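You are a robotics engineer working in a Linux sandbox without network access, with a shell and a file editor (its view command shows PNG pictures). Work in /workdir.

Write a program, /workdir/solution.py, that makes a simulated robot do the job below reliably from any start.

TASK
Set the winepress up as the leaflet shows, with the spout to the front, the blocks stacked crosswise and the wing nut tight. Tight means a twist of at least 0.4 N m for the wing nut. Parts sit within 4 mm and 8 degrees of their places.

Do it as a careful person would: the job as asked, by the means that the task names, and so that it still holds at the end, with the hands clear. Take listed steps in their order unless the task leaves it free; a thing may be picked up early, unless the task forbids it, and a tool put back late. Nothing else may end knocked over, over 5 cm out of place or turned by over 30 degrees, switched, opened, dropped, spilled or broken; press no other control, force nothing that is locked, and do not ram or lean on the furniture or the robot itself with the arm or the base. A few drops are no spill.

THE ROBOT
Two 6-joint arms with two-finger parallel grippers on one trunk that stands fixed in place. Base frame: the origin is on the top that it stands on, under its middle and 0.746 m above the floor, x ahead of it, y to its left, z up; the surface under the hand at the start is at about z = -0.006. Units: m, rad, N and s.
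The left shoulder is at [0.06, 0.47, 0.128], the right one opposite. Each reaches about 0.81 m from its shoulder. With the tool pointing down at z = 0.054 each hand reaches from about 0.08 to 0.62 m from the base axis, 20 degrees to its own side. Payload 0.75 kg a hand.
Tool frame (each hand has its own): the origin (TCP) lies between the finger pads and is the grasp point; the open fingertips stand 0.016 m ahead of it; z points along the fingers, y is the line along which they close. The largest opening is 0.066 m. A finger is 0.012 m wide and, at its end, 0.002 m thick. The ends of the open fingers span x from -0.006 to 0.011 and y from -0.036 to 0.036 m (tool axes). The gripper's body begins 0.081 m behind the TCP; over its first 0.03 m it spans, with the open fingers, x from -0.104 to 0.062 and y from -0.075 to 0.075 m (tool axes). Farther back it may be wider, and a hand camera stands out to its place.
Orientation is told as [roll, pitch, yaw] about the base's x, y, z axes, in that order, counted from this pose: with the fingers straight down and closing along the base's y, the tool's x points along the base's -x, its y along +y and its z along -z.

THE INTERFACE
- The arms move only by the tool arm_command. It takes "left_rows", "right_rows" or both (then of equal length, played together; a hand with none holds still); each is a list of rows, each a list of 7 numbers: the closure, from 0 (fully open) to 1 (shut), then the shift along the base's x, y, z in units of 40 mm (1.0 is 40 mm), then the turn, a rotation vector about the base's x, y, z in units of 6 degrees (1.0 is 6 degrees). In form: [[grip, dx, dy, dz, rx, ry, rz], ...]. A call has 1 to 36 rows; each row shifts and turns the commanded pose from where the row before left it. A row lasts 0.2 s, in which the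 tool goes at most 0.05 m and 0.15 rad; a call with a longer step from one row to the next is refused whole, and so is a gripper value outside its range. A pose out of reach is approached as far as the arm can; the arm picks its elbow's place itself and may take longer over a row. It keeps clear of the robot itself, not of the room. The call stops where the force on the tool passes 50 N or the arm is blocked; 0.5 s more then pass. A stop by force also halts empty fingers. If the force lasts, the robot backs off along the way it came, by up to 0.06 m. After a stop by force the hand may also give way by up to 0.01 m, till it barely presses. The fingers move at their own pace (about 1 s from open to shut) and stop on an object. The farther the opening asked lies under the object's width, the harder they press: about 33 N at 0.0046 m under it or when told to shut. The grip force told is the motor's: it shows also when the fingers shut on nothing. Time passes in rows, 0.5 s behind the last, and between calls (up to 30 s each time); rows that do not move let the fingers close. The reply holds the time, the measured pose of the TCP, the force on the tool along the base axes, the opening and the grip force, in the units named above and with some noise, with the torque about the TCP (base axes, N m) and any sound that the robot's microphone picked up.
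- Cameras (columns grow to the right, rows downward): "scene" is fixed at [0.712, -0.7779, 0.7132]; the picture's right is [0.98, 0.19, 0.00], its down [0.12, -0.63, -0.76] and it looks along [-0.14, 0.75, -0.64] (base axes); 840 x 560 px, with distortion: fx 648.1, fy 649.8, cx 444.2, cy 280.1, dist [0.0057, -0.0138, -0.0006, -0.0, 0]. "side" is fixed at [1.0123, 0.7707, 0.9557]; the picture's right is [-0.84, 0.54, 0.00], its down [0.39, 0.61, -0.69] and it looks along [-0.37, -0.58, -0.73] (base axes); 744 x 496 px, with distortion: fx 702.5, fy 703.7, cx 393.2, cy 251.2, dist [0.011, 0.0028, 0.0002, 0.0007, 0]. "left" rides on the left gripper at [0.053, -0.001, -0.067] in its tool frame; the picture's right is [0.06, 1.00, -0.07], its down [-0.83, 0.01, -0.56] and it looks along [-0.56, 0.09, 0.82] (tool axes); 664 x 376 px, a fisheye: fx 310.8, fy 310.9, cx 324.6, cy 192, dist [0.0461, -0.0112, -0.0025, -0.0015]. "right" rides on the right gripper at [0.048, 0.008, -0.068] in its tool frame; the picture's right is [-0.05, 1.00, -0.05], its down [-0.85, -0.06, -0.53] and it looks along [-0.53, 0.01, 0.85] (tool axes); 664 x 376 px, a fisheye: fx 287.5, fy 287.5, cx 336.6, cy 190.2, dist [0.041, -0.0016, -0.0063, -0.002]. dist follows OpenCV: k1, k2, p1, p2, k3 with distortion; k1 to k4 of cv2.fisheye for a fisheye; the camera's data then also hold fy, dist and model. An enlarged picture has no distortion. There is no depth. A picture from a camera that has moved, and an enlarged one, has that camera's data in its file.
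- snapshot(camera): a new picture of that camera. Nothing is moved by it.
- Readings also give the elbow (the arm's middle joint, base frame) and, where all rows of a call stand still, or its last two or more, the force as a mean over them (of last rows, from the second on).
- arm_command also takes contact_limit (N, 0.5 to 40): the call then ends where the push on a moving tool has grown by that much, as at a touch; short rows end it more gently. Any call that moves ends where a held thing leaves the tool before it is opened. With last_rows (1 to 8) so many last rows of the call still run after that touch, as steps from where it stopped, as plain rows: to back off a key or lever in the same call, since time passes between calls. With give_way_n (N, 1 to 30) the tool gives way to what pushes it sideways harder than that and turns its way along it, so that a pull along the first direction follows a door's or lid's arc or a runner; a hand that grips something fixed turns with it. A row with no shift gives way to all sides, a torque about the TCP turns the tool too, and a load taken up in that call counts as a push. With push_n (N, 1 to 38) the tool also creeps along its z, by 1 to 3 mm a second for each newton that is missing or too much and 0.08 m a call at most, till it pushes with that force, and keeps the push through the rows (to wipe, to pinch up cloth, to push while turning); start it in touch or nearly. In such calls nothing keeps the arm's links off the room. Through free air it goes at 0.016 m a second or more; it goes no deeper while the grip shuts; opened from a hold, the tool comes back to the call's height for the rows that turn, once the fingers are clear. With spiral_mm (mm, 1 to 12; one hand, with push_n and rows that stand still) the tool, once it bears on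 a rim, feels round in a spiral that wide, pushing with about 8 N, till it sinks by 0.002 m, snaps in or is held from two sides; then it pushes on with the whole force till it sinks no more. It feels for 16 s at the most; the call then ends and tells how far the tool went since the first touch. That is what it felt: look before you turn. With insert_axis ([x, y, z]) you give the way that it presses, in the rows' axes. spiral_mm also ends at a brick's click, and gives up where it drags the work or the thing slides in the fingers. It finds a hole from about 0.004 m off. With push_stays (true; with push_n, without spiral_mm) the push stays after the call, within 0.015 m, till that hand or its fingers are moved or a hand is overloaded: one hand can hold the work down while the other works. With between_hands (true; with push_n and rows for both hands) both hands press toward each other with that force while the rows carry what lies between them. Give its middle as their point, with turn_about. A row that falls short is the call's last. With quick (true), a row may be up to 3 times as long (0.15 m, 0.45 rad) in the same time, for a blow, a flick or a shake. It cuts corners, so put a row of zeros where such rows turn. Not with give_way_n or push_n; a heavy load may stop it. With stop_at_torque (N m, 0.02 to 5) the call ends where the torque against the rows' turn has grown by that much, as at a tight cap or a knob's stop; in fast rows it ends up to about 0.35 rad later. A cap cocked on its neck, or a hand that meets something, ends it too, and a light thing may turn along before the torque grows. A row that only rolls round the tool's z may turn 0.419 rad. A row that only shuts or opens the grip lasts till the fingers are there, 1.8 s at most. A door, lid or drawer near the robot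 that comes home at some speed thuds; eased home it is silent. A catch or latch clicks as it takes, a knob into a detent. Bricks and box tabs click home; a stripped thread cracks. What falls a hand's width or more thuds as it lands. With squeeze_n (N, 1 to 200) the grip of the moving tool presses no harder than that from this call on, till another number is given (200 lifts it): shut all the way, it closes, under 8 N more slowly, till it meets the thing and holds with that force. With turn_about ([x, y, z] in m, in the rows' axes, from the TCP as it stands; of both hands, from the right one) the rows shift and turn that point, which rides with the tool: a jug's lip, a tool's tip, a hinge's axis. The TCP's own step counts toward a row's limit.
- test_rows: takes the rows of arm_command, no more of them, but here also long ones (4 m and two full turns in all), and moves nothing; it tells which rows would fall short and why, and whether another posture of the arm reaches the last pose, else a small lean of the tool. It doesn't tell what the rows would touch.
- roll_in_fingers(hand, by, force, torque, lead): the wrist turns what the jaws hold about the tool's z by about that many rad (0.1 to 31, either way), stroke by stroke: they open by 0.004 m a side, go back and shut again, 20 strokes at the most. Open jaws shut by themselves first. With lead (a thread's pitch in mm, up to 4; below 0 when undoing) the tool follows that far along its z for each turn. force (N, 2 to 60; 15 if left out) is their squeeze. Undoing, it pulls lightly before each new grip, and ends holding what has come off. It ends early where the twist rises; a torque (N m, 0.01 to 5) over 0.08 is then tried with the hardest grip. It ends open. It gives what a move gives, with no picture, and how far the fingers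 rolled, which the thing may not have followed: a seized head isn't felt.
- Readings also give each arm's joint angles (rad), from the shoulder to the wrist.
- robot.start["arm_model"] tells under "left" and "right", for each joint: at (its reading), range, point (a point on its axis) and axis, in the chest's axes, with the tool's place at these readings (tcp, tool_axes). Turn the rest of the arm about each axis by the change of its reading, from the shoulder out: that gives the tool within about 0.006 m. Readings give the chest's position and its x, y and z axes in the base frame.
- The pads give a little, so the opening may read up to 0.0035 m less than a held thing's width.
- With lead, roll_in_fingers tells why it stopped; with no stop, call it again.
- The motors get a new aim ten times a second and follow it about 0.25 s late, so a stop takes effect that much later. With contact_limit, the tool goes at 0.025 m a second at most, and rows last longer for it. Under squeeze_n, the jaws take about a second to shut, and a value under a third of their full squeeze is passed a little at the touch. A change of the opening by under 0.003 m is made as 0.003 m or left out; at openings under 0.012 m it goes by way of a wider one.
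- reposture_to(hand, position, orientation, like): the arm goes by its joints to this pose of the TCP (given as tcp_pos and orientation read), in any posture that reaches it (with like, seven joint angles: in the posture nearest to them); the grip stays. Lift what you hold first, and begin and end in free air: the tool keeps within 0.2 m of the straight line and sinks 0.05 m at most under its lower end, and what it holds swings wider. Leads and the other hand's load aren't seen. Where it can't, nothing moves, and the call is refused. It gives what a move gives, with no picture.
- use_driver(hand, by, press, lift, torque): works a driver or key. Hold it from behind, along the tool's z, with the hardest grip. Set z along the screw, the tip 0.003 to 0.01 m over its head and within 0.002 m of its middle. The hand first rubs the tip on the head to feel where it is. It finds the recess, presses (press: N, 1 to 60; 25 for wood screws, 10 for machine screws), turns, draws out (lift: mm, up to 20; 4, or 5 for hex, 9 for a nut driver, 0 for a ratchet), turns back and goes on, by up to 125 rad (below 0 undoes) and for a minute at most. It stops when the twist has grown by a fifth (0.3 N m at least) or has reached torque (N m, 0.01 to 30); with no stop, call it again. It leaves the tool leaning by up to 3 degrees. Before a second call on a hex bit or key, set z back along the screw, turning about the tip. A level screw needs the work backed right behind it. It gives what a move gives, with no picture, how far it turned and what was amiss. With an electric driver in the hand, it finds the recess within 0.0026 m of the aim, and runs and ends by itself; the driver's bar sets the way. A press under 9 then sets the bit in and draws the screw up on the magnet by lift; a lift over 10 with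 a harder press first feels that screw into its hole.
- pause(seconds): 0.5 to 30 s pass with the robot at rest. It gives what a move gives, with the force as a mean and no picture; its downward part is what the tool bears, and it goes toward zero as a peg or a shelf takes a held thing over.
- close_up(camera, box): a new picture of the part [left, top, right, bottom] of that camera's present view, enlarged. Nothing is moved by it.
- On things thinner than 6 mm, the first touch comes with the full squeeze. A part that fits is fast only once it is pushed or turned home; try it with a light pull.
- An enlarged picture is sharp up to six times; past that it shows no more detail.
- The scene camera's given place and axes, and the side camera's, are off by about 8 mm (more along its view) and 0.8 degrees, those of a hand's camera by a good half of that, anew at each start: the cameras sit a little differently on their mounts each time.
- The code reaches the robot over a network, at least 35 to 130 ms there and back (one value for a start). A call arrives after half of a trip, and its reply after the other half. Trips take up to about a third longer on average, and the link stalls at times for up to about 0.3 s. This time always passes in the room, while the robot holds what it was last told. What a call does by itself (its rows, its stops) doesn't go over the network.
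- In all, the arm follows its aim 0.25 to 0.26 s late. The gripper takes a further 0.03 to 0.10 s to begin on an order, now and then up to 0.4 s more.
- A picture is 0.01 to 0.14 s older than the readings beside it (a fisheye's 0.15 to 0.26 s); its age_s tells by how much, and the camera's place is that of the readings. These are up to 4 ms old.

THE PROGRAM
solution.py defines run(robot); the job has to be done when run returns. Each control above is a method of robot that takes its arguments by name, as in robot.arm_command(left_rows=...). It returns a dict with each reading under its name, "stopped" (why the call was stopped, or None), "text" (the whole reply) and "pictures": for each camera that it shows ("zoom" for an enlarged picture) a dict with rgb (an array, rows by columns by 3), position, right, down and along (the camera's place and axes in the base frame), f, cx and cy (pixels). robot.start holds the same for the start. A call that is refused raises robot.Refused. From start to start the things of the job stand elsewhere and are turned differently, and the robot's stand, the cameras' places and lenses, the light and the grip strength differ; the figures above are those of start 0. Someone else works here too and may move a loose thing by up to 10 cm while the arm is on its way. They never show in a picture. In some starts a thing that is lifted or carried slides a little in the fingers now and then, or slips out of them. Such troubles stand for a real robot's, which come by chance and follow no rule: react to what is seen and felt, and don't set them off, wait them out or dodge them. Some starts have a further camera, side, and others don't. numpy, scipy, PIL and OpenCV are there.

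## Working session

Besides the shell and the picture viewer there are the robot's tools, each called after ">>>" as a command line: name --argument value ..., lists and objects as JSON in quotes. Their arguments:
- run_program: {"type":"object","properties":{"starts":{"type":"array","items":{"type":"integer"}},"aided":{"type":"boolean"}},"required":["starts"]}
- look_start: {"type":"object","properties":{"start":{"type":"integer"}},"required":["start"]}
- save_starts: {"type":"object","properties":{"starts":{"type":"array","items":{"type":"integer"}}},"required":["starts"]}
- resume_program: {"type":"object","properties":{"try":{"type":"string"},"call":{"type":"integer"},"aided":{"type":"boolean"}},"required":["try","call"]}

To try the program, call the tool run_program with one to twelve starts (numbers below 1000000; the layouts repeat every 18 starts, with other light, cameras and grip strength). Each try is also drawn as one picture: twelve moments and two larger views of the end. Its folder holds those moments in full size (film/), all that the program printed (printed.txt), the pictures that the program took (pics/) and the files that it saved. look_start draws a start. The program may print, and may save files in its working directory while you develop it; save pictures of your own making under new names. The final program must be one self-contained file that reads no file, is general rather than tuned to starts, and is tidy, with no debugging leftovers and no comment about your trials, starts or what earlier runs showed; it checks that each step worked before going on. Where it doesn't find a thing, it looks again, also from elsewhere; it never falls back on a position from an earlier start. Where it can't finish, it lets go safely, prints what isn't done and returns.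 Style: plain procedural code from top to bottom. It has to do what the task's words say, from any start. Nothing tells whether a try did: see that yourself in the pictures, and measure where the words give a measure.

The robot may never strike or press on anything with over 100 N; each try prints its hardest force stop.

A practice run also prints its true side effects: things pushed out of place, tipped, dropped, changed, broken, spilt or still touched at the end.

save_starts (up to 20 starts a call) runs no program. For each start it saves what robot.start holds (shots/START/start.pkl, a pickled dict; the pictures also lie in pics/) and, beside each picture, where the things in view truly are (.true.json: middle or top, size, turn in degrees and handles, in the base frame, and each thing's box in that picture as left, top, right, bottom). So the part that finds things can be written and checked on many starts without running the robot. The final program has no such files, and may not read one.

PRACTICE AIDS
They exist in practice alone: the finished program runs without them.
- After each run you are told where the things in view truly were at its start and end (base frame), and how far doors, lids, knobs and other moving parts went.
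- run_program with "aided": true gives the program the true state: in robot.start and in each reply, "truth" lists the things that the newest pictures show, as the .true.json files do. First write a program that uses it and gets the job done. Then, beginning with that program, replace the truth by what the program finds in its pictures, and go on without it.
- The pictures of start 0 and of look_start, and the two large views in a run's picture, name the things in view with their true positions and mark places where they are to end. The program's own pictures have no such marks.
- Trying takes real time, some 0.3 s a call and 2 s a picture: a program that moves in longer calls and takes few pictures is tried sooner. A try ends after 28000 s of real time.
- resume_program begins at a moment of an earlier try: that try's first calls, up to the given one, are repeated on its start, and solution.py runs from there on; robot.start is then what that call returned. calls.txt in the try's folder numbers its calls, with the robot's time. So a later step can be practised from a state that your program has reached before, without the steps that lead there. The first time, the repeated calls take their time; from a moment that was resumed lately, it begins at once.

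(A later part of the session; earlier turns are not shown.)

```bash
cd /workdir && export OMP_NUM_THREADS=1 OPENBLAS_NUM_THREADS=1
cat > tmp/heavy.py <<'EOF'
def weigh(h):
    if held(h)=='basket': state['mass']['basket']=.8
_d=drive
def drive(h,p):
    _d(h,p)
    if held(h)=='basket' and from_spindle('basket')<.03: OUT.append('%.3f/%.0f'%(read_joints(h)[1],np.degrees(np.arccos(min(1,place('basket')[2,2])))))
for k in ('moon','lower','upper','plate','nut'): del JOB[k]
def tighten(): return 1
EOF
python3 build.py; (PATCH=tmp/heavy.py timeout 550 python3 dev/fake.py 0 1 2 3 4 5 6 7 8 & sleep 5; PATCH=tmp/heavy.py timeout 550 python3 dev/fake.py 9 10 11 12 13 14 15 16 17; wait)
```

```text
9 stR52 paR37 <mo6> baL52 (8.8) 0.286/6 0.332/0 0.328/0 0.339/0 0.379/0 0.442/0 0.448/0 OK 44 moves 26s
10 stL52 paR45 >L45 baL45 0.223/6 0.274/0 0.266/0 0.265/0 0.282/0 0.314/0 0.361/0 0.366/0 OK 51 moves 19s
0 stR52 paR45 baL45 0.240/6 0.292/0 0.288/0 0.299/0 0.336/0 0.394/0 0.400/0 OK 44 moves 61s
11 stL52 paR45 baL45 0.176/6 0.227/0 0.222/0 0.226/0 0.248/0 0.284/0 0.334/0 0.340/0 OK 44 moves 18s
1 stL52 paR45 >L45 baL45 (4.2) 0.274/6 0.328/0 0.320/0 0.324/0 0.355/0 0.410/0 0.415/0 OK 48 moves 22s
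12 stR52 paR45 baL52 (12.1) ~ (8.6) baL52 (7.8) (5.5) >R52 0.232/6 0.276/0 0.275/0 0.292/0 0.336/0 0.402/0 0.409/0 OK 60 moves 26s
2 stL52 paR45 baL45 0.209/6 0.259/0 0.255/0 0.265/0 0.302/0 0.363/0 0.369/0 OK 43 moves 23s
13 (16.8) (13.2) stL52 paR45 >L45 baL45 0.203/6 0.254/0 0.247/0 0.252/0 0.286/0 0.344/0 0.350/0 OK 51 moves 27s
3 stL52 paR37 baL45 0.197/6 0.249/0 0.242/0 0.243/0 0.263/0 0.298/0 0.347/0 0.353/0 OK 46 moves 20s
14 stR52 paR45 baL45 0.198/6 0.249/0 0.245/0 0.257/0 0.295/0 0.357/0 0.363/0 OK 44 moves 21s
4 stL52 paR45 baL45 0.201/6 0.252/0 0.246/0 0.254/0 0.291/0 0.353/0 0.358/0 OK 45 moves 20s
5 paR45 baL45 (6.4) 0.295/6 0.351/0 0.340/0 0.339/0 0.368/0 0.422/0 0.427/0 OK 35 moves 15s
15 stL52 paR45 >L45 baL45 0.164/6 0.214/0 0.208/0 0.216/0 0.253/0 0.314/0 0.320/0 OK 50 moves 20s
6 stL52 paR45 baL45 0.205/6 0.257/0 0.249/0 0.248/0 0.266/0 0.299/0 0.346/0 0.352/0 OK 44 moves 18s
16 (12.7) blL52 <bl4> ~ (5.2) stR52 paR37 (4.9) baL52 (4.1) >R52 0.189/0 0.186/0 0.187/0 0.210/0 0.258/0 0.330/0 0.336/0 OK 60 moves 35s
17 stL52 paR45 baL45 0.205/6 0.256/0 0.248/0 0.248/0 0.265/0 0.298/0 0.346/0 0.352/0 OK 47 moves 14s
7 (4.7) (19.7) (4.7) blL52 >R52 ~ stR52 paR45 baL45 0.192/6 0.243/0 0.237/0 0.245/0 0.282/0 0.342/0 0.348/0 OK 61 moves 41s
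8 stL52 paR45 baL45 0.220/6 0.271/0 0.264/0 0.270/0 0.305/0 0.366/0 0.371/0 OK 45 moves 19s
```

```bash
cd /workdir && ls src && wc -l src/*.py && grep -n "def placing" -A45 src/*.py | head -120
```

```text
a_geometry.py
b_shapes.py
c_vision.py
e_motion.py
f_plan.py
g_search.py
g_skills.py
h_nut.py
z_run.py
   152 src/a_geometry.py
   312 src/b_shapes.py
   262 src/c_vision.py
   257 src/e_motion.py
   198 src/f_plan.py
   183 src/g_search.py
   435 src/g_skills.py
   227 src/h_nut.py
   185 src/z_run.py
  2211 total
src/g_skills.py:216:def placing(hand, pose):
src/g_skills.py-217-    """The tool's pose that gives the held part this pose, unless the part has slid so far that the arm has no room there.
src/g_skills.py-218-
src/g_skills.py-219-    Where the shoulder may not be able to lift the basket, the basket is tilted a little instead.
src/g_skills.py-220-    """
src/g_skills.py-221-    target = holding(hand, pose)
src/g_skills.py-222-    if held(hand) == "basket" and too_heavy(hand, target):
src/g_skills.py-223-        targets = holding(hand, tilted_out(hand, pose))
src/g_skills.py-224-        target = targets[(joints_for(hand, targets)[:, 1] > read_joints(hand)[1] - 0.002).argmax()]
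src/g_skills.py-225-    joints = joints_for(hand, np.array([target, backed_off(target)]))
src/g_skills.py-226-    check_reach(hand, np.isfinite(joints))
src/g_skills.py-227-    if crowding(hand, joints, reading(hand, "finger_gap"), obstacles(held(hand))).max() > 10:
src/g_skills.py-228-        raise Trouble(f"the {kind(held(hand))} has slid too far in the fingers")
src/g_skills.py-229-    return target
src/g_skills.py-230-
src/g_skills.py-231-
src/g_skills.py-232-def put_down(hand, pose):
src/g_skills.py-233-    name = held(hand)
src/g_skills.py-234-    carry(hand, raised(pose, 0.02))
src/g_skills.py-235-    check_hold(hand, "scene")
src/g_skills.py-236-    settle(hand, placing(hand, raised(pose, 0.006)), 0.003, 0.002)
src/g_skills.py-237-    glide(hand, holding(hand, raised(pose, -0.001)), 0.003)
src/g_skills.py-238-    let_go(hand)
src/g_skills.py-239-    rest_on(name, "board", 0)
src/g_skills.py-240-    sees(name, hand, "scene")
src/g_skills.py-241-
src/g_skills.py-242-
src/g_skills.py-243-def hold_out(hand, pose):
src/g_skills.py-244-    carry(hand, pose)
src/g_skills.py-245-    settle(hand, holding(hand, pose), 0.004, 0.006)
src/g_skills.py-246-    check_hold(hand, other(hand))
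src/g_skills.py-247-
src/g_skills.py-248-
src/g_skills.py-249-def on_stand(goal, height=0.0):
src/g_skills.py-250-    """A goal in the base frame."""
src/g_skills.py-251-    return raised(place("stand") @ goal, height)
src/g_skills.py-252-
src/g_skills.py-253-
src/g_skills.py-254-def line_up(hand, goal, height):
src/g_skills.py-255-    """Brings the held part over its goal, looking and correcting in turn."""
src/g_skills.py-256-    for _ in range(4):
src/g_skills.py-257-        settle(hand, placing(hand, on_stand(goal, height)))
src/g_skills.py-258-        check_hold(hand, other(hand), "scene")
src/g_skills.py-259-        check_places(other(hand))
src/g_skills.py-260-        miss = difference(on_stand(goal, height), place(held(hand)))
src/g_skills.py-261-        if norm(miss[:2]) < 0.0013 and norm(miss[3:]) < 0.03:
```

```bash
cd /workdir && grep -n "def too_heavy" -A25 src/*.py; grep -n "def tilted_out" -A25 src/*.py; grep -n "def eased" -A30 src/*.py; cat tmp/heavy.py
```

```text
src/e_motion.py:190:def too_heavy(hand, pose):
src/e_motion.py-191-    """Whether at this tool pose the shoulder may be too weak to lift the held part. It can still hold it and lower it."""
src/e_motion.py-192-    return overload(joints_for(hand, pose), 1.1 * state["mass"][kind(held(hand))]) > 0
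src/e_motion.py-193-
src/e_motion.py-194-
src/e_motion.py-195-def eased(hand, pose):
src/e_motion.py-196-    """The pose tilted outward by a few degrees if that keeps the elbow from stretching, or lets the shoulder go on downward only."""
src/e_motion.py-197-    poses, wanted = tilted_out(hand, pose), 6 * DEG * too_heavy(hand, pose)
src/e_motion.py-198-    return poses[(strain(joints_for(hand, poses), 0.2) + 25 * np.abs(EASINGS - wanted)).argmin()]
src/e_motion.py-199-
src/e_motion.py-200-
src/e_motion.py-201-def route(hand, corners, stride):
src/e_motion.py-202-    """Joint angles through these corners, in steps that move the tool by about a stride."""
src/e_motion.py-203-    check_reach(hand, np.isfinite(corners))
src/e_motion.py-204-    path = []
src/e_motion.py-205-    for start, end in zip(corners, corners[1:]):
src/e_motion.py-206-        poses = links(hand, np.linspace(start, end, 6))[2]
src/e_motion.py-207-        steps = np.array([difference(b, a) for a, b in zip(poses, poses[1:])])
src/e_motion.py-208-        count = int(np.ceil(max(norm(steps[:, :3]).sum(), norm(steps[:, 3:]).sum() / 4, np.abs(end - start).max() / 5) / stride - 0.05))
src/e_motion.py-209-        path += list(np.linspace(start, end, count + 1)[1:])
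src/e_motion.py-210-    return np.array(path or [corners[-1]])
src/e_motion.py-211-
src/e_motion.py-212-
src/e_motion.py-213-def exits(hand, joints, tree):
src/e_motion.py-214-    """Ways out from a posture as lists of postures: upward by some heights, also after a step into the roomiest direction."""
src/e_motion.py-215-    pose, firsts, ways = tool(hand, joints), [[joints]], []
src/e_motion.py:185:def tilted_out(hand, pose):
src/e_motion.py-186-    """A pose tilted away from the shoulder by each of a few small angles. That brings the wrist nearer."""
src/e_motion.py-187-    return nudged(pose, EASINGS[:, None] * np.r_[0, 0, 0, unit(np.cross(pose[:3, 3] - SHOULDER[hand], Z))])
src/e_motion.py-188-
src/e_motion.py-189-
src/e_motion.py-190-def too_heavy(hand, pose):
src/e_motion.py-191-    """Whether at this tool pose the shoulder may be too weak to lift the held part. It can still hold it and lower it."""
src/e_motion.py-192-    return overload(joints_for(hand, pose), 1.1 * state["mass"][kind(held(hand))]) > 0
src/e_motion.py-193-
src/e_motion.py-194-
src/e_motion.py-195-def eased(hand, pose):
src/e_motion.py-196-    """The pose tilted outward by a few degrees if that keeps the elbow from stretching, or lets the shoulder go on downward only."""
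src/e_motion.py-197-    poses, wanted = tilted_out(hand, pose), 6 * DEG * too_heavy(hand, pose)
src/e_motion.py-198-    return poses[(strain(joints_for(hand, poses), 0.2) + 25 * np.abs(EASINGS - wanted)).argmin()]
src/e_motion.py-199-
src/e_motion.py-200-
src/e_motion.py-201-def route(hand, corners, stride):
src/e_motion.py-202-    """Joint angles through these corners, in steps that move the tool by about a stride."""
src/e_motion.py-203-    check_reach(hand, np.isfinite(corners))
src/e_motion.py-204-    path = []
src/e_motion.py-205-    for start, end in zip(corners, corners[1:]):
src/e_motion.py-206-        poses = links(hand, np.linspace(start, end, 6))[2]
src/e_motion.py-207-        steps = np.array([difference(b, a) for a, b in zip(poses, poses[1:])])
src/e_motion.py-208-        count = int(np.ceil(max(norm(steps[:, :3]).sum(), norm(steps[:, 3:]).sum() / 4, np.abs(end - start).max() / 5) / stride - 0.05))
src/e_motion.py-209-        path += list(np.linspace(start, end, count + 1)[1:])
src/e_motion.py-210-    return np.array(path or [corners[-1]])
src/e_motion.py:195:def eased(hand, pose):
src/e_motion.py-196-    """The pose tilted outward by a few degrees if that keeps the elbow from stretching, or lets the shoulder go on downward only."""
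src/e_motion.py-197-    poses, wanted = tilted_out(hand, pose), 6 * DEG * too_heavy(hand, pose)
src/e_motion.py-198-    return poses[(strain(joints_for(hand, poses), 0.2) + 25 * np.abs(EASINGS - wanted)).argmin()]
src/e_motion.py-199-
src/e_motion.py-200-
src/e_motion.py-201-def route(hand, corners, stride):
src/e_motion.py-202-    """Joint angles through these corners, in steps that move the tool by about a stride."""
src/e_motion.py-203-    check_reach(hand, np.isfinite(corners))
src/e_motion.py-204-    path = []
src/e_motion.py-205-    for start, end in zip(corners, corners[1:]):
src/e_motion.py-206-        poses = links(hand, np.linspace(start, end, 6))[2]
src/e_motion.py-207-        steps = np.array([difference(b, a) for a, b in zip(poses, poses[1:])])
src/e_motion.py-208-        count = int(np.ceil(max(norm(steps[:, :3]).sum(), norm(steps[:, 3:]).sum() / 4, np.abs(end - start).max() / 5) / stride - 0.05))
src/e_motion.py-209-        path += list(np.linspace(start, end, count + 1)[1:])
src/e_motion.py-210-    return np.array(path or [corners[-1]])
src/e_motion.py-211-
src/e_motion.py-212-
src/e_motion.py-213-def exits(hand, joints, tree):
src/e_motion.py-214-    """Ways out from a posture as lists of postures: upward by some heights, also after a step into the roomiest direction."""
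src/e_motion.py-215-    pose, firsts, ways = tool(hand, joints), [[joints]], []
src/e_motion.py-216-    for step in ((0.035, 0.035), (0.05, 0.01), (0.085, 0.01)):
src/e_motion.py-217-        steps = swept(step, np.arange(12) * np.pi / 6 + heading(pose))
src/e_motion.py-218-        paths = [joints_for(hand, frame(steps * part) @ pose) for part in (0.25, 0.5, 0.75, 1)]
src/e_motion.py-219-        usable = np.isfinite(strain(np.array(paths), spare=0)).all(0)
src/e_motion.py-220-        if usable.any():
src/e_motion.py-221-            free = sum(np.sqrt(np.maximum(least_room(hand, path[usable], reading(hand, "finger_gap"), tree), 0)) for path in paths)
src/e_motion.py-222-            firsts.append([joints, paths[-1][usable][(free - 0.003 * strain(paths[-1][usable], spare=0)).argmax()]])
src/e_motion.py-223-    for first in firsts:
src/e_motion.py-224-        ups = [joints_for(hand, lifted(hand, tool(hand, first[-1]), height)) for height in (0.04, 0.1, 0.16, 0.22, 0.28)]
src/e_motion.py-225-        ways += [first] + [first + [up] for up in ups if np.isfinite(strain(up, spare=0))]
def weigh(h):
    if held(h)=='basket': state['mass']['basket']=.8
_d=drive
def drive(h,p):
    _d(h,p)
    if held(h)=='basket' and from_spindle('basket')<.03: OUT.append('%.3f/%.0f'%(read_joints(h)[1],np.degrees(np.arccos(min(1,place('basket')[2,2])))))
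for k in ('moon','lower','upper','plate','nut'): del JOB[k]
def tighten(): return 1
```

```bash
cd /workdir && cat src/e_motion.py
```

```text
# ---------------------------------------------------------------- moving an arm

STIFFNESS = np.array([200, 137, 310, 80, 130, 40])
TORQUE_NOISE = np.array([0.8, 0.8, 0.5, 0.1, 0.1, 0.1])
PAD = np.array([0.003, 0, 0.009])
FULL_OPENING = 0.066


def send(hand, steps):
    """Plays shifts and turns with the present closure. One that is too long for a row is split up."""
    rows = []
    for step in steps:
        count = int(max(norm(step[:3]) / 0.046, norm(step[3:]) / 0.14)) + 1
        rows += [[state["closure"][hand], *map(float, step / count / np.repeat([0.04, 6 * DEG], 3))]] * count
    for first in range(0, len(rows), 36):
        note(state["robot"].arm_command(**{f"{hand}_rows": rows[first:first + 36]}))
        if state["reply"]["stopped"]:
            raise Trouble(f"the {hand} arm stopped: {state['reply']['stopped']}")


def open_to(hand, opening):
    closure = float(np.clip(1 - opening / FULL_OPENING, 0, 1))
    if abs(closure - state["closure"][hand]) > 0.02:
        state["closure"][hand] = closure
        send(hand, np.zeros((3, 6)))


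def weight(hand):
    """Force and torque about the TCP from what the hand holds."""
    name = held(hand)
    if name is None:
        return np.zeros(6)
    force = -9.81 * state["mass"][kind(name)] * Z
    return np.r_[force, np.cross(place(name)[:3, 3] - tool(hand)[:3, 3], force)]


def torque_bounds(hand, joints):
    """The motor torques at which the joints begin to turn backward and forward."""
    pose, lifting = links(hand, joints)[2], -jacobian(hand, joints).T @ weight(hand)
    reach = norm((apply(pose, -HAND_LENGTH * Z) - SHOULDER[hand])[:2])
    middle = np.array([0, 0.34 - 2.7 * reach, -0.2, 0, 0, 0]) + lifting
    width = np.array([0.45, 0.45 + 5.3 * reach, 1.7, 0.1, 0.35, 0.08]) + 0.2 * np.abs(lifting)
    return np.array([middle - width, middle + width])


def motor_torques(hand):
    """What the motors spend now. The robot tells the part that goes into friction as a force at the wrist."""
    force = np.array(state["reply"].get(f"{hand}_mean force", reading(hand, "ft_force")))
    torque = reading(hand, "torque") - np.cross(HAND_LENGTH * read_pose(hand)[:3, 2], force - weight(hand)[:3])
    return -jacobian(hand, read_joints(hand)).T @ np.r_[force, torque]


def check_reach(hand, within):
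    if not np.all(within):
        raise Trouble(f"out of the {hand} arm's reach")


def drive(hand, path):
    """Follows joint angles, a row each. The aim leads every joint by what it takes to overcome its friction."""
    check_reach(hand, np.isfinite(path))
    last, torque = read_joints(hand), motor_torques(hand)
    surprise = torque - (state["aim"].get(hand, last) - last) * STIFFNESS
    lead, senses = torque - 0.65 * np.clip(surprise, -TORQUE_NOISE, TORQUE_NOISE), np.zeros(6)
    aims = [last + lead / STIFFNESS]
    for joints in path:
        backward, forward = torque_bounds(hand, joints)
        moving = np.abs(joints - last) > 0.0012
        senses = np.where(moving, np.sign(joints - last), senses)
        lead = np.select([senses < 0, senses > 0], [backward, forward], np.clip(lead, backward, forward))
        if len(aims) == 1:
            aims.append(last + lead / STIFFNESS)
        last = np.where(moving, joints, last)
        aims.append(joints + lead / STIFFNESS)
    state["aim"][hand] = aims[-1]
    poses = links(hand, np.array(aims + aims[-1:] * 2))[2]
    send(hand, [difference(b, a) for a, b in zip(poses, poses[1:])])


def weigh(hand):
    """Learns the mass of a part from the torque with which the shoulder has just lifted it."""
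    what, lever = kind(held(hand)), norm((place(held(hand))[:3, 3] - SHOULDER[hand])[:2])
    more = (torque_bounds(hand, read_joints(hand))[0] - motor_torques(hand))[1] / (11.8 * lever)
    state["mass"][what] = np.clip(state["mass"][what] + more / (1 + (0.2 / MASS[what]) ** 2), 0.5 * MASS[what], 1.4 * MASS[what])


def glide(hand, pose, stride=0.012):
    """Goes to a pose so that the tool, or the part that it holds, moves in a straight line."""
    pivot = state["belief"].get(held(hand), frame())
    step = difference(pose @ pivot, tool(hand) @ pivot)
    count = int(max(norm(step[:3]) / stride, norm(step[3:]) / (5 * stride))) + 1
    path = joints_for(hand, nudged(tool(hand) @ pivot, step * np.arange(1, count + 1)[:, None] / count) @ inverse(pivot))
    within = np.isfinite(strain(path, spare=0))
    check_reach(hand, within[within.argmax():].all() and np.abs(np.diff([read_joints(hand), *path], axis=0)).max() < 0.7)
    drive(hand, path)


def settle(hand, pose, level=0.0009, height=0.0015):
    """Glides to a pose and corrects a few times, until the readings are within these bounds of it."""
    for count in range(5):
        miss = difference(pose, tool(hand))
        if norm(miss[:2]) < level and abs(miss[2]) < height and norm(miss[3:]) < 0.012:
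            return
        if count > 1 and norm(miss[:3]) > 0.011:
            raise Trouble(f"something is in the {hand} hand's way")
        glide(hand, pose)


# ---------------------------------------------------------------- keeping clear

LOWEST = np.array([-2.5, -1.2, 0.8, -2.9, 0.12, -2.95])
HIGHEST = np.array([2.5, 1.19, 2.8, 2.9, 1.97, 2.95])
BERTH = 0.03
EASINGS = np.arange(0, 10.1, 0.5) * DEG
TIP_POINTS = SHAPES["finger+"]["points"][SHAPES["finger+"]["sharp"]]


def strain(joints, spare=1.0):
    """A cost that grows toward the joints' limits, the stretched elbow and the straight wrist, and is infinite at them."""
    room = np.minimum(joints - LOWEST, HIGHEST - joints) - spare * np.array([0.1, 0.03, 0.13, 0.15, 0.12, 0.15])
    cost = (np.maximum(1 - room / [0.3, 0.15, 0.25, 0.8, 0.25, 0.5], 0) ** 2) @ [1, 1, 2, 1, 1, 1]
    return np.where((room > 0).all(-1), cost, np.inf)


def skin(name):
    return SHAPES[kind(name)]["skin"] * factors(name)


def middle_of(name):
    return apply(place(name), skin(name).mean(0))


def from_spindle(name):
    return norm((middle_of(name) - place("stand")[:3, 3])[:2])


def obstacles(*without):
    return cKDTree(np.vstack([-Z] + [apply(place(name), skin(name)) for name in known(THINGS[1:]) if name not in without]))


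def over_board(points, border=0.0):
    return (np.abs(apply(inverse(place("board")), points)[..., :2]) < factors("board")[:2] * BOARD_SIZE / 2 - border).all(-1)


def clearance(points, tree, horizon):
    ground = place("board")[2, 3] - 0.0115 * ~over_board(points, -0.005) if known(["board"]) else 0.02
    return np.minimum(tree.query(points, distance_upper_bound=horizon)[0], points[..., 2] - ground)


def room(hand, joints, opening, tree, horizon, load=np.zeros((0, 3))):
    """For each posture, how far the points of the fingertips and the load, and the arm's balls, are from other things."""
    centres, radii = body(hand, joints, opening)
    tips = TIP_POINTS + Y * opening / 2
    balls = np.zeros(centres.shape[:2])
    for group in (radii < 0.02, radii >= 0.02):
        balls[:, group] = clearance(centres[:, group], tree, 1.45 * radii[group].max() + horizon) - radii[group]
    return clearance(apply(tool(hand, joints), np.concatenate([tips, tips * [1, -1, 1], load])), tree, horizon), balls, radii


def crowding(hand, joints, opening, tree):
    """For each posture a cost that is 0 with room to spare and passes 1 about where the arm touches something."""
    tips, balls, radii = room(hand, joints, opening, tree, 0.004)
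    return 0.5 * (np.maximum(1 - tips / 0.004, 0) ** 2).sum(1) + 2 * (np.maximum(1 - balls / (0.45 * radii), 0) ** 2).sum(1)


def least_room(hand, joints, opening, tree):
    name = held(hand)
    load = apply(state["belief"][name], skin(name)[:400]) if name else np.zeros((0, 3))
    return np.hstack(room(hand, joints, opening, tree, BERTH, load)[:2]).min(1, initial=BERTH)


def arms_apart(hand, joints, other_joints):
    """The least distance between one arm in any of these postures and the other arm."""
    (mine, my_radii), (its, its_radii) = body(hand, joints, FULL_OPENING), body(other(hand), other_joints, FULL_OPENING)
    return np.nanmin(norm(mine[:, :, None] - its) - my_radii[:, None] - its_radii, initial=1.0)


def lifted(hand, pose, height):
    """The pose raised, and drawn toward the shoulder as far as it takes to keep the wrist within reach."""
    wrist = apply(pose, -HAND_LENGTH * Z) - SHOULDER[hand]
    reach = max(norm(wrist), 0.555)
    excess = max(norm(wrist[:2]) - np.sqrt(max(reach ** 2 - (wrist[2] + height) ** 2, 0.02)), 0)
    return frame(-excess * unit(wrist * [1, 1, 0])) @ raised(pose, height)


def tilted_out(hand, pose):
    """A pose tilted away from the shoulder by each of a few small angles. That brings the wrist nearer."""
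    return nudged(pose, EASINGS[:, None] * np.r_[0, 0, 0, unit(np.cross(pose[:3, 3] - SHOULDER[hand], Z))])


def too_heavy(hand, pose):
    """Whether at this tool pose the shoulder may be too weak to lift the held part. It can still hold it and lower it."""
    return overload(joints_for(hand, pose), 1.1 * state["mass"][kind(held(hand))]) > 0


def eased(hand, pose):
    """The pose tilted outward by a few degrees if that keeps the elbow from stretching, or lets the shoulder go on downward only."""
    poses, wanted = tilted_out(hand, pose), 6 * DEG * too_heavy(hand, pose)
    return poses[(strain(joints_for(hand, poses), 0.2) + 25 * np.abs(EASINGS - wanted)).argmin()]


def route(hand, corners, stride):
    """Joint angles through these corners, in steps that move the tool by about a stride."""
    check_reach(hand, np.isfinite(corners))
    path = []
    for start, end in zip(corners, corners[1:]):
        poses = links(hand, np.linspace(start, end, 6))[2]
        steps = np.array([difference(b, a) for a, b in zip(poses, poses[1:])])
        count = int(np.ceil(max(norm(steps[:, :3]).sum(), norm(steps[:, 3:]).sum() / 4, np.abs(end - start).max() / 5) / stride - 0.05))
        path += list(np.linspace(start, end, count + 1)[1:])
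    return np.array(path or [corners[-1]])


def exits(hand, joints, tree):
    """Ways out from a posture as lists of postures: upward by some heights, also after a step into the roomiest direction."""
    pose, firsts, ways = tool(hand, joints), [[joints]], []
    for step in ((0.035, 0.035), (0.05, 0.01), (0.085, 0.01)):
        steps = swept(step, np.arange(12) * np.pi / 6 + heading(pose))
        paths = [joints_for(hand, frame(steps * part) @ pose) for part in (0.25, 0.5, 0.75, 1)]
        usable = np.isfinite(strain(np.array(paths), spare=0)).all(0)
        if usable.any():
            free = sum(np.sqrt(np.maximum(least_room(hand, path[usable], reading(hand, "finger_gap"), tree), 0)) for path in paths)
            firsts.append([joints, paths[-1][usable][(free - 0.003 * strain(paths[-1][usable], spare=0)).argmax()]])
    for first in firsts:
        ups = [joints_for(hand, lifted(hand, tool(hand, first[-1]), height)) for height in (0.04, 0.1, 0.16, 0.22, 0.28)]
        ways += [first] + [first + [up] for up in ups if np.isfinite(strain(up, spare=0))]
    return ways


def travel(hand, pose):
    """Goes to a pose by a short way that keeps the arm and its load clear."""
    start, end, tree = read_joints(hand), joints_for(hand, pose), obstacles(held(hand))
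    check_reach(hand, np.isfinite(strain(end, spare=0)))
    ends = np.array([start, end])
    free_at_ends = least_room(hand, ends, reading(hand, "finger_gap"), tree)

    def length(way):
        return norm(np.diff(tool(hand, np.array(way))[:, :3, 3], axis=0)).sum()

    def risk(way):
        path = route(hand, way, 0.012)
        from_ends = norm(tool(hand, path)[:, None, :3, 3] - tool(hand, ends)[:, :3, 3])
        wanted = (free_at_ends + from_ends / 3).min(1, initial=BERTH)
        free = least_room(hand, path, reading(hand, "finger_gap"), tree)
        blocked = (free < np.minimum(wanted - 0.006, 0.004)).any() or arms_apart(hand, path[2::3], read_joints(other(hand))) < 0.025
        return np.inf if blocked else (np.maximum(wanted - free, 0) ** 3).sum() / 0.02 ** 3

    outs, ins = [[(risk(way), way) for way in exits(hand, joints, tree)] for joints in ends]
    ways = [(a + b + length(out + back[::-1]), out, back) for a, out in outs for b, back in ins]
    best = (np.inf, None)
    for least, out, back in sorted(ways, key=lambda way: way[0]):
        if least < best[0]:
            best = min(best, (least + risk([out[-1], back[-1]]), out + back[::-1]), key=lambda way: way[0])
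    if best[1] is None:
        raise Trouble(f"no free way for the {hand} arm")
    drive(hand, route(hand, best[1], 0.018 if held(hand) else 0.028))
```

```bash
cd /workdir && cat src/g_skills.py
```

```text
# ---------------------------------------------------------------- watching

JUMP = np.array([0.007] * 3 + [0.1] * 3)
FAR_JUMP = np.array([0.04] * 3 + [0.2] * 3)
FLAT = np.array([1, 1, 0, 0, 0, 1])
POOR_MATCH = 0.22


def learn(view):
    """Fits the fingers with what they hold and the things that lie about. Gives how well each one matches.

    The stand answers for all that is on it.
    """
    groups, matches = [fingers(hand) + known([held(hand)]) for hand in sorted(HANDS, key=lambda hand: hand != view["camera"])], {}
    groups.insert(int(view["camera"] in HANDS), [name for name in known(THINGS[2:]) if not carrier(name)])
    for group in filter(None, groups):
        matches.update(fit(view, group))
    if matches.keys() & stack():
        matches["stand"] = max(matches.get(name, 0) for name in stack())
    state["matches"].update(matches)
    return matches


def views_of(name, hand, *further, radius=0.12):
    """The whole view of a hand's camera, and enlarged views of a thing from further cameras."""
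    return [picture(hand), *filter(None, [picture(camera, middle_of(name), radius) for camera in further])]


def jumped(name, views, jump):
    """Where a thing is if it has jumped, as from a slip or a push, and matches clearly better there. The stand takes its load along."""
    names, calm, scores = stack() if name == "stand" else [name], saved(), []
    shown = sorted(((visible_edges(view, names)[2].sum(), view) for view in views), key=lambda pair: -pair[0])
    for spread in (0 * jump, jump * (FLAT if name == "stand" else 1)):
        loosen(names, spread, middle_of(name))
        matches = [np.mean(list(fit(view, names).values()) or 0) for _, view in shown]
        scores.append(np.average([*matches, 0], weights=[*(weight for weight, _ in shown), 10]))
        found = {part: state["belief"][part] for part in names}
        state.update(calm)
    return found if scores[1] > max(scores[0] + 0.06, GOOD_MATCH) else {}


def follow(suspects, views, jump=JUMP):
    """Learns from pictures in which these things may have jumped. Gives the best match of each one that should show."""
    before, matches = saved(), [learn(view) for view in views]
    jumps = list(filter(None, [jumped(name, views, jump) for name in suspects]))
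    if jumps:
        state.update(before)
        for found in jumps:
            state["belief"].update(found)
            loosen(list(found), JUMP / 3 * (FLAT if "stand" in found else 1))
        matches = [learn(view) for view in views]
    return {name: max(match.get(name, 0) for match in matches) for name in set().union(*matches)}


def check_turn(name, views):
    """Sets the belief right if a round thing is turned otherwise than it says."""
    pose = best_turned(name, state["belief"][name], views, 0.12)
    if norm(difference(pose, state["belief"][name])) > 0.01:
        state["belief"][name] = pose
        loosen([name], [0.001, 0.001, 0, 0, 0, 0.1])
        follow([name], views)


def sees(name, hand, *further, jump=JUMP):
    """Whether any of these cameras shows a thing about where it is believed."""
    views = views_of(name, hand, *further, radius=0.1 + 3 * jump[0])
    shows = follow([name], views, jump * (1 if carrier(name) else FLAT)).get(name, 0) >= GOOD_MATCH
    if shows and name in ("pan", "basket") and len(views) > 2:
        check_turn(name, views)
    return shows


def forget(names):
    for name in names:
        del state["belief"][name], state["matches"][name]
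    raise Trouble(f"the {kind(names[0])} is not where it was")


def check_places(hand):
    """Looks again at whatever matched poorly of late. A part that is gone is forgotten, and the press is sought nearby."""
    for name in known(THINGS[2:]):
        doubted = state["matches"].get(name, 1) < POOR_MATCH and not carrier(name) and name not in state["seats"]
        if doubted and not sees(name, hand, "scene"):
            if name == "stand":
                sees(name, other(hand), "scene", hand, jump=FAR_JUMP)
                raise Trouble("the stand is not where it was")
            forget([name])


def find_again(name, hand):
    """Makes sure from nearby that a thing and its neighbours still are where they were."""
    loosen([name], 0.001 * SLID)
    if not sees(name, hand):
        state["matches"][name] = 0
    check_places(hand)


def stand_by(hand, busy_poses, swing=0.0):
    """Parks a hand where its camera watches the stand, out of the way of these poses of the other hand."""
    centre, busy = place("stand")[:3, 3], joints_for(other(hand), np.array(busy_poses))
    azimuth = bearing(hand, centre) - swing * np.sign(SHOULDER[hand][1])
    for distance, tilt in ((0.22, 32), (0.28, 35), (0.34, 35), (0.40, 20)):
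        pose = frame(centre + 0.29 * Z) @ about(Z, azimuth) @ frame(-distance * X) @ pointing(0, tilt * DEG)
        if np.isfinite(strain(joints_for(hand, pose), 0)) and arms_apart(other(hand), busy, joints_for(hand, pose)) > 0.07:
            break
    open_to(hand, FULL_OPENING)
    if norm(difference(pose, tool(hand))) > 0.04:
        travel(hand, pose)
        learn(picture(hand))


# ---------------------------------------------------------------- handling a part

def lies_apart(name):
    """Whether a thing is neither in a hand nor on the press."""
    return not carrier(name) and from_spindle(name) > 0.07


def put_off(name):
    """Has a thing that could not be taken looked for anew, and others of its kind taken first."""
    state["missed"].append(name)
    state["matches"][name] = 0
    if lies_apart(name):
        del state["belief"][name]


def holds(hand, name):
    gap = reading(hand, "finger_gap")
    return gap > 0.0008 and any(abs(gap - width * scale()) < 0.0055 for width in WIDTHS[kind(name)])


def check_hold(hand, *cameras):
    """Makes sure that the part is still in the fingers, and looks how it sits there."""
    name = held(hand)
    if not holds(hand, name):
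        raise Trouble(f"the {kind(name)} has slipped out of the fingers")
    loosen([name], [0.0007] * 3 + [0.02] * 3, apply(tool(hand), PAD))
    if not sees(name, hand, *cameras):
        loosen([name], [0.003] * 3 + [0.1] * 3, apply(tool(hand), PAD))
        if not sees(name, hand, other(hand), "scene"):
            raise Trouble(f"the {kind(name)} does not show in the fingers")


def grasp(name, hand, grip):
    """Looks at a thing from nearby and shuts the fingers on it."""
    start = backed_off(place(name) @ grip)
    roomy = least_room(hand, joints_for(hand, start)[None], FULL_OPENING, obstacles())[0] > 0.012
    open_to(hand, FULL_OPENING if roomy else opening_for(name))
    travel(hand, start)
    find_again(name, hand)
    open_to(hand, opening_for(name))
    settle(hand, poised(place(name) @ grip), 0.002, 0.004)
    find_again(name, hand)
    settle(hand, place(name) @ grip, 0.0015)
    open_to(hand, 0)
    if not holds(hand, name):
        put_off(name)
        raise Trouble(f"the fingers did not close on the {kind(name)}")


def back_off(hand):
    """Draws the fingers away, as far as the arm's reach allows."""
    poses = nudged(tool(hand), np.array([[1], [0.7], [0.4]]) * difference(backed_off(tool(hand)), tool(hand)))
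    glide(hand, poses[np.isfinite(strain(joints_for(hand, poses), spare=0)).argmax()])


def release(hand, name):
    """Takes the strain off the arm, opens the fingers just enough and draws them away."""
    drive(hand, [read_joints(hand)])
    open_to(hand, opening_for(name))
    back_off(hand)


def squared(hand):
    """The pose in the fingers of a part that was taken with a sideways lean, once the pads have turned it their way."""
    pose = state["belief"][held(hand)]
    return frame(PAD, turn(0.85 * pose[1, 2] * np.cross(Y, pose[:3, 2]))) @ frame(-PAD) @ pose


def pick(name, hand, grip):
    """Takes a part with this grip, from where it lies or from the other hand."""
    giver = carrier(name)
    grasp(name, hand, grip)
    hand_over(name, hand)
    loosen([name], [0.0015] * 3 + [0.03, 0.03, 0.08], apply(tool(hand), PAD))
    if giver:
        release(giver, name)
    else:
        glide(hand, raised(tool(hand), 0.025), 0.006)
        if name in LOOSE_FITS:
            state["belief"][name] = squared(hand)
        weigh(hand)
    check_hold(hand)


def let_go(hand):
    name = held(hand)
    hand_over(name, None)
    release(hand, name)
    loosen([name], [0.0015] * 3 + [0.04] * 3)


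def way_off(name):
    """How far a part has to rise to come off the spindle."""
    pose = inverse(place("stand")) @ place(name)
    return max(hover_height(name, pose), 0) if norm(pose[:2, 3]) < 0.008 else 0


def carry(hand, pose):
    """Brings the held part to a pose. One that is on the spindle is drawn straight off it first."""
    if way_off(held(hand)):
        glide(hand, raised(tool(hand), way_off(held(hand))), 0.006)
    travel(hand, holding(hand, pose))


def placing(hand, pose):
    """The tool's pose that gives the held part this pose, unless the part has slid so far that the arm has no room there.

    Where the shoulder may not be able to lift the basket, the basket is tilted a little instead.
    """
    target = holding(hand, pose)
    if held(hand) == "basket" and too_heavy(hand, target):
        targets = holding(hand, tilted_out(hand, pose))
        target = targets[(joints_for(hand, targets)[:, 1] > read_joints(hand)[1] - 0.002).argmax()]
    joints = joints_for(hand, np.array([target, backed_off(target)]))
    check_reach(hand, np.isfinite(joints))
    if crowding(hand, joints, reading(hand, "finger_gap"), obstacles(held(hand))).max() > 10:
        raise Trouble(f"the {kind(held(hand))} has slid too far in the fingers")
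    return target


def put_down(hand, pose):
    name = held(hand)
    carry(hand, raised(pose, 0.02))
    check_hold(hand, "scene")
    settle(hand, placing(hand, raised(pose, 0.006)), 0.003, 0.002)
    glide(hand, holding(hand, raised(pose, -0.001)), 0.003)
    let_go(hand)
    rest_on(name, "board", 0)
    sees(name, hand, "scene")


def hold_out(hand, pose):
    carry(hand, pose)
    settle(hand, holding(hand, pose), 0.004, 0.006)
    check_hold(hand, other(hand))


def on_stand(goal, height=0.0):
    """A goal in the base frame."""
    return raised(place("stand") @ goal, height)


def line_up(hand, goal, height):
    """Brings the held part over its goal, looking and correcting in turn."""
    for _ in range(4):
        settle(hand, placing(hand, on_stand(goal, height)))
        check_hold(hand, other(hand), "scene")
        check_places(other(hand))
        miss = difference(on_stand(goal, height), place(held(hand)))
        if norm(miss[:2]) < 0.0013 and norm(miss[3:]) < 0.03:
            return


def sinks(hand, goal, height):
    """Lowers the held part to a height over its goal, circling a little if it catches. Tells whether it got there."""
    name, target = held(hand), placing(hand, on_stand(goal, height))
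    glide(hand, target, 0.005)
    for radius in (0.002, 0.0035, None):
        if place(name)[2, 3] < on_stand(goal, height)[2, 3] + 0.005:
            check_hold(hand, other(hand))
            return True
        if radius:
            drive(hand, joints_for(hand, frame([*swept((radius, 0), np.linspace(0, 2 * np.pi, 9)), 0 * Z]) @ target))
    return False


def put_on(hand, goal):
    """Sets the held part on the press. One that is over its place already is not lifted any higher.

    A block is let go just short of its seat, so that it does not drag the light parts under it.
    """
    name = held(hand)
    hover, offset = hover_height(name, goal), difference(place(name), on_stand(goal))
    if norm(offset[:2]) < 0.008 and offset[2] < hover - 0.007:
        hover = max(offset[2], 0.024)
    else:
        beside = {"moon": frame(0.012 * X), "block": frame(0.008 * unit(-inverse(goal)[:3, 3] * Y))}.get(kind(name), frame())
        travel(hand, eased(hand, holding(hand, on_stand(goal @ beside, hover + 0.018))))
    loosen(stack(), 0.0007 * SLID)
    check_hold(hand, other(hand), "scene")
    check_places(other(hand))
    if kind(name) == "moon":
        stages = [(goal @ frame(-0.001 * X), hover), (goal @ frame(-0.0007 * X), 0.01), (goal, 0.002)]
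    elif kind(name) == "block":
        stages = [(goal, 0.008), (goal, 0.0025)]
    else:
        stages = [(goal, hover)] + [(goal, height) for height in np.linspace(hover - 0.02, 0.003, int(hover / 0.045) + 1)]
    for _ in range(3):
        line_up(hand, *stages[0])
        if all(sinks(hand, *stage) for stage in stages[1:]):
            break
        glide(hand, holding(hand, on_stand(*stages[0])), 0.006)
    else:
        raise Trouble(f"the {kind(name)} does not go down to its place")
    if kind(name) != "nut":
        settle(hand, holding(hand, on_stand(*stages[-1])), 0.001, 0.0018 if name in BLOCKS else 0.003)
    if name not in BLOCKS:
        glide(hand, holding(hand, on_stand(goal, -0.001)), 0.003)
    for names in [stack()] + [[below] for below in stack()[1:]]:
        loosen(names, 0.0005 * SLID)
    let_go(hand)
    if name in BLOCKS:
        state["belief"][name] = raised(place(name), difference(on_stand(goal), place(name))[2])
    state["placed"].append(name)


def sits(name, goal, distance, angle):
    """Whether a part is believed to be within this distance and angle of its goal."""
    centre = frame(skin(name).mean(0))
    miss = difference(place(name) @ centre, on_stand(goal) @ centre)
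    leaning = np.arccos(min(place(name)[:3, 2] @ place("stand")[:3, 2], 1))
    return norm(miss[:3]) < distance and (leaning if kind(name) in ("plate", "nut") else norm(miss[3:])) < angle


def sits_well(name, goal, age=0.0):
    """Whether a part has room to spare within its bounds.

    Less is asked of one that the press centres, of one that was set anew, and of one that was set so many steps ago.
    """
    count = state["placed"].count(name)
    distance = min({"block": 0.0013, "moon": 0.0019}.get(kind(name), 0.0035) + 0.0004 * count, 0.0035)
    angle = min(2 + count if name in BLOCKS else 4.5, 4.5)
    return sits(name, goal, min(distance + 0.0008 * age, 0.004), min(angle + 2 * age, 7) * DEG)


def vacant(step):
    """The places of a step that are not taken yet."""
    seats = [seat for seated, seat in state["seats"].values() if seated == step]
    return [slot for slot in places(step) if not any(norm(difference(goal, seat)) < 0.015 for goal in slot for seat in seats)]


def move_on(name, goals):
    """Takes a part one leg further toward one of these goals. Gives the hand, and the goal once the part is there."""
    cost, hand, grip, pose, goal = best_plan(name, goals)
    if cost > 4 + state["pushes"] and name == "nut" and lies_apart(name) and points_nut():
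        return hand, None
    if hand is None:
        put_off(name)
        raise Trouble(f"no grip on the {kind(name)} leads to its place")
    state["tried"].append((hand, pose if held(hand) else place(name), grip))
    if not held(other(hand)):
        stand_by(other(hand), [raised(end @ grip, height) for end in (place(name), pose) for height in (0, 0.1, 0.2)])
    if held(hand) != name:
        pick(name, hand, grip)
        return hand, None
    if goal is not None and norm(goal[:2, 3]) < 0.07:
        put_on(hand, goal)
    elif pose[2, 3] > 0.1:
        hold_out(hand, pose)
    else:
        put_down(hand, pose)
    return hand, goal


def aside(name, centre):
    """Free poses on the board that are well away from this point."""
    poses = free_poses(name, obstacles(name))
    poses = poses[norm(poses[:, :3, 3] - centre) > 0.18]
    if len(poses) == 0:
        raise Trouble(f"there is no free spot for the {kind(name)}")
    return poses


def move_aside(name, centre):
    if all(move_on(name, inverse(place("stand")) @ aside(name, centre))[1] is None for _ in range(6)):
        raise Trouble(f"the {kind(name)} does not get to a free spot")


def unseat(names):
    """These parts have to be set anew, and so has all that lies on them."""
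    lowest = min([SEAT[state["seats"][name][0]] for name in names], default=np.inf)
    state["seats"] = {part: seat for part, seat in state["seats"].items() if part not in names and SEAT[seat[0]] <= lowest}


def review(name, hand, step, goal):
    """Looks how a part has come to sit, and whether those beside and under it have stayed in their places."""
    ages = {part: list(SEAT).index(step) - list(SEAT).index(seated) + 0.4 for part, (seated, _) in state["seats"].items()}
    near = [part for part in ages if ages[part] < 2]
    views = views_of(name, hand, other(hand), "scene")
    matches = follow([name, *near], views)
    for part in sorted({name, *near, *stack()[2:]} & {"pan", "basket"}):
        check_turn(part, views)
    if matches.get(name, 0) >= GOOD_MATCH and sits_well(name, goal):
        state["seats"][name], state["tried"] = (step, goal), []
    gone = [part for part in near if part in BLOCKS and matches.get(part, 1) < POOR_MATCH]
    unseat(gone + [part for part in ages if not sits_well(part, state["seats"][part][1], ages[part])])
    if gone:
        forget(gone)


def misplaced():
    """Looks at the whole press. Gives the parts that are not within the bounds asked."""
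    views = views_of("stand", *HANDS, "scene", radius=0.2)
    for name in state["seats"]:
        loosen([name], 0.001 * SLID)
    follow([name for name in stack() if name in ("stand", "pan", *LOOSE_FITS)], views, JUMP * FLAT)
    check_turn("basket" if "basket" in stack() else "pan", views)
    return [name for name, (_, seat) in state["seats"].items() if name != "nut" and not sits(name, seat, 0.004, 8 * DEG)]


def advance(step):
    """Does the next leg of a step. What is in a hand or lies loose on the press comes first, then what lies nearest to it."""
    what, names = "block" if step in ("lower", "upper") else step, [name for name in known(PARTS) if name not in stack()]
    begun = [name for name in names if not lies_apart(name)]
    begun.sort(key=lambda name: (not carrier(name), -middle_of(name)[2]))
    names.sort(key=lambda name: (state["missed"].count(name), from_spindle(name)))
    name = next(iter(begun + [name for name in names if kind(name) == what]), None)
    if name is None:
        raise Trouble(f"no {what} is to be found")
    goals = [goal for slot in vacant(step) for goal in slot if kind(name) == what and not overlaps(name, on_stand(goal), begun, 0.02)]
    if not goals:
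        return move_aside(name, place("stand")[:3, 3])
    hand, goal = move_on(name, goals)
    if goal is not None:
        review(name, hand, step, goal)


def fill(step):
    """Goes on until the places of this step, and of all before it, are taken."""
    for _ in range(30):
        if vacant(step):
            advance(next(earlier for earlier in SEAT if vacant(earlier)))
```

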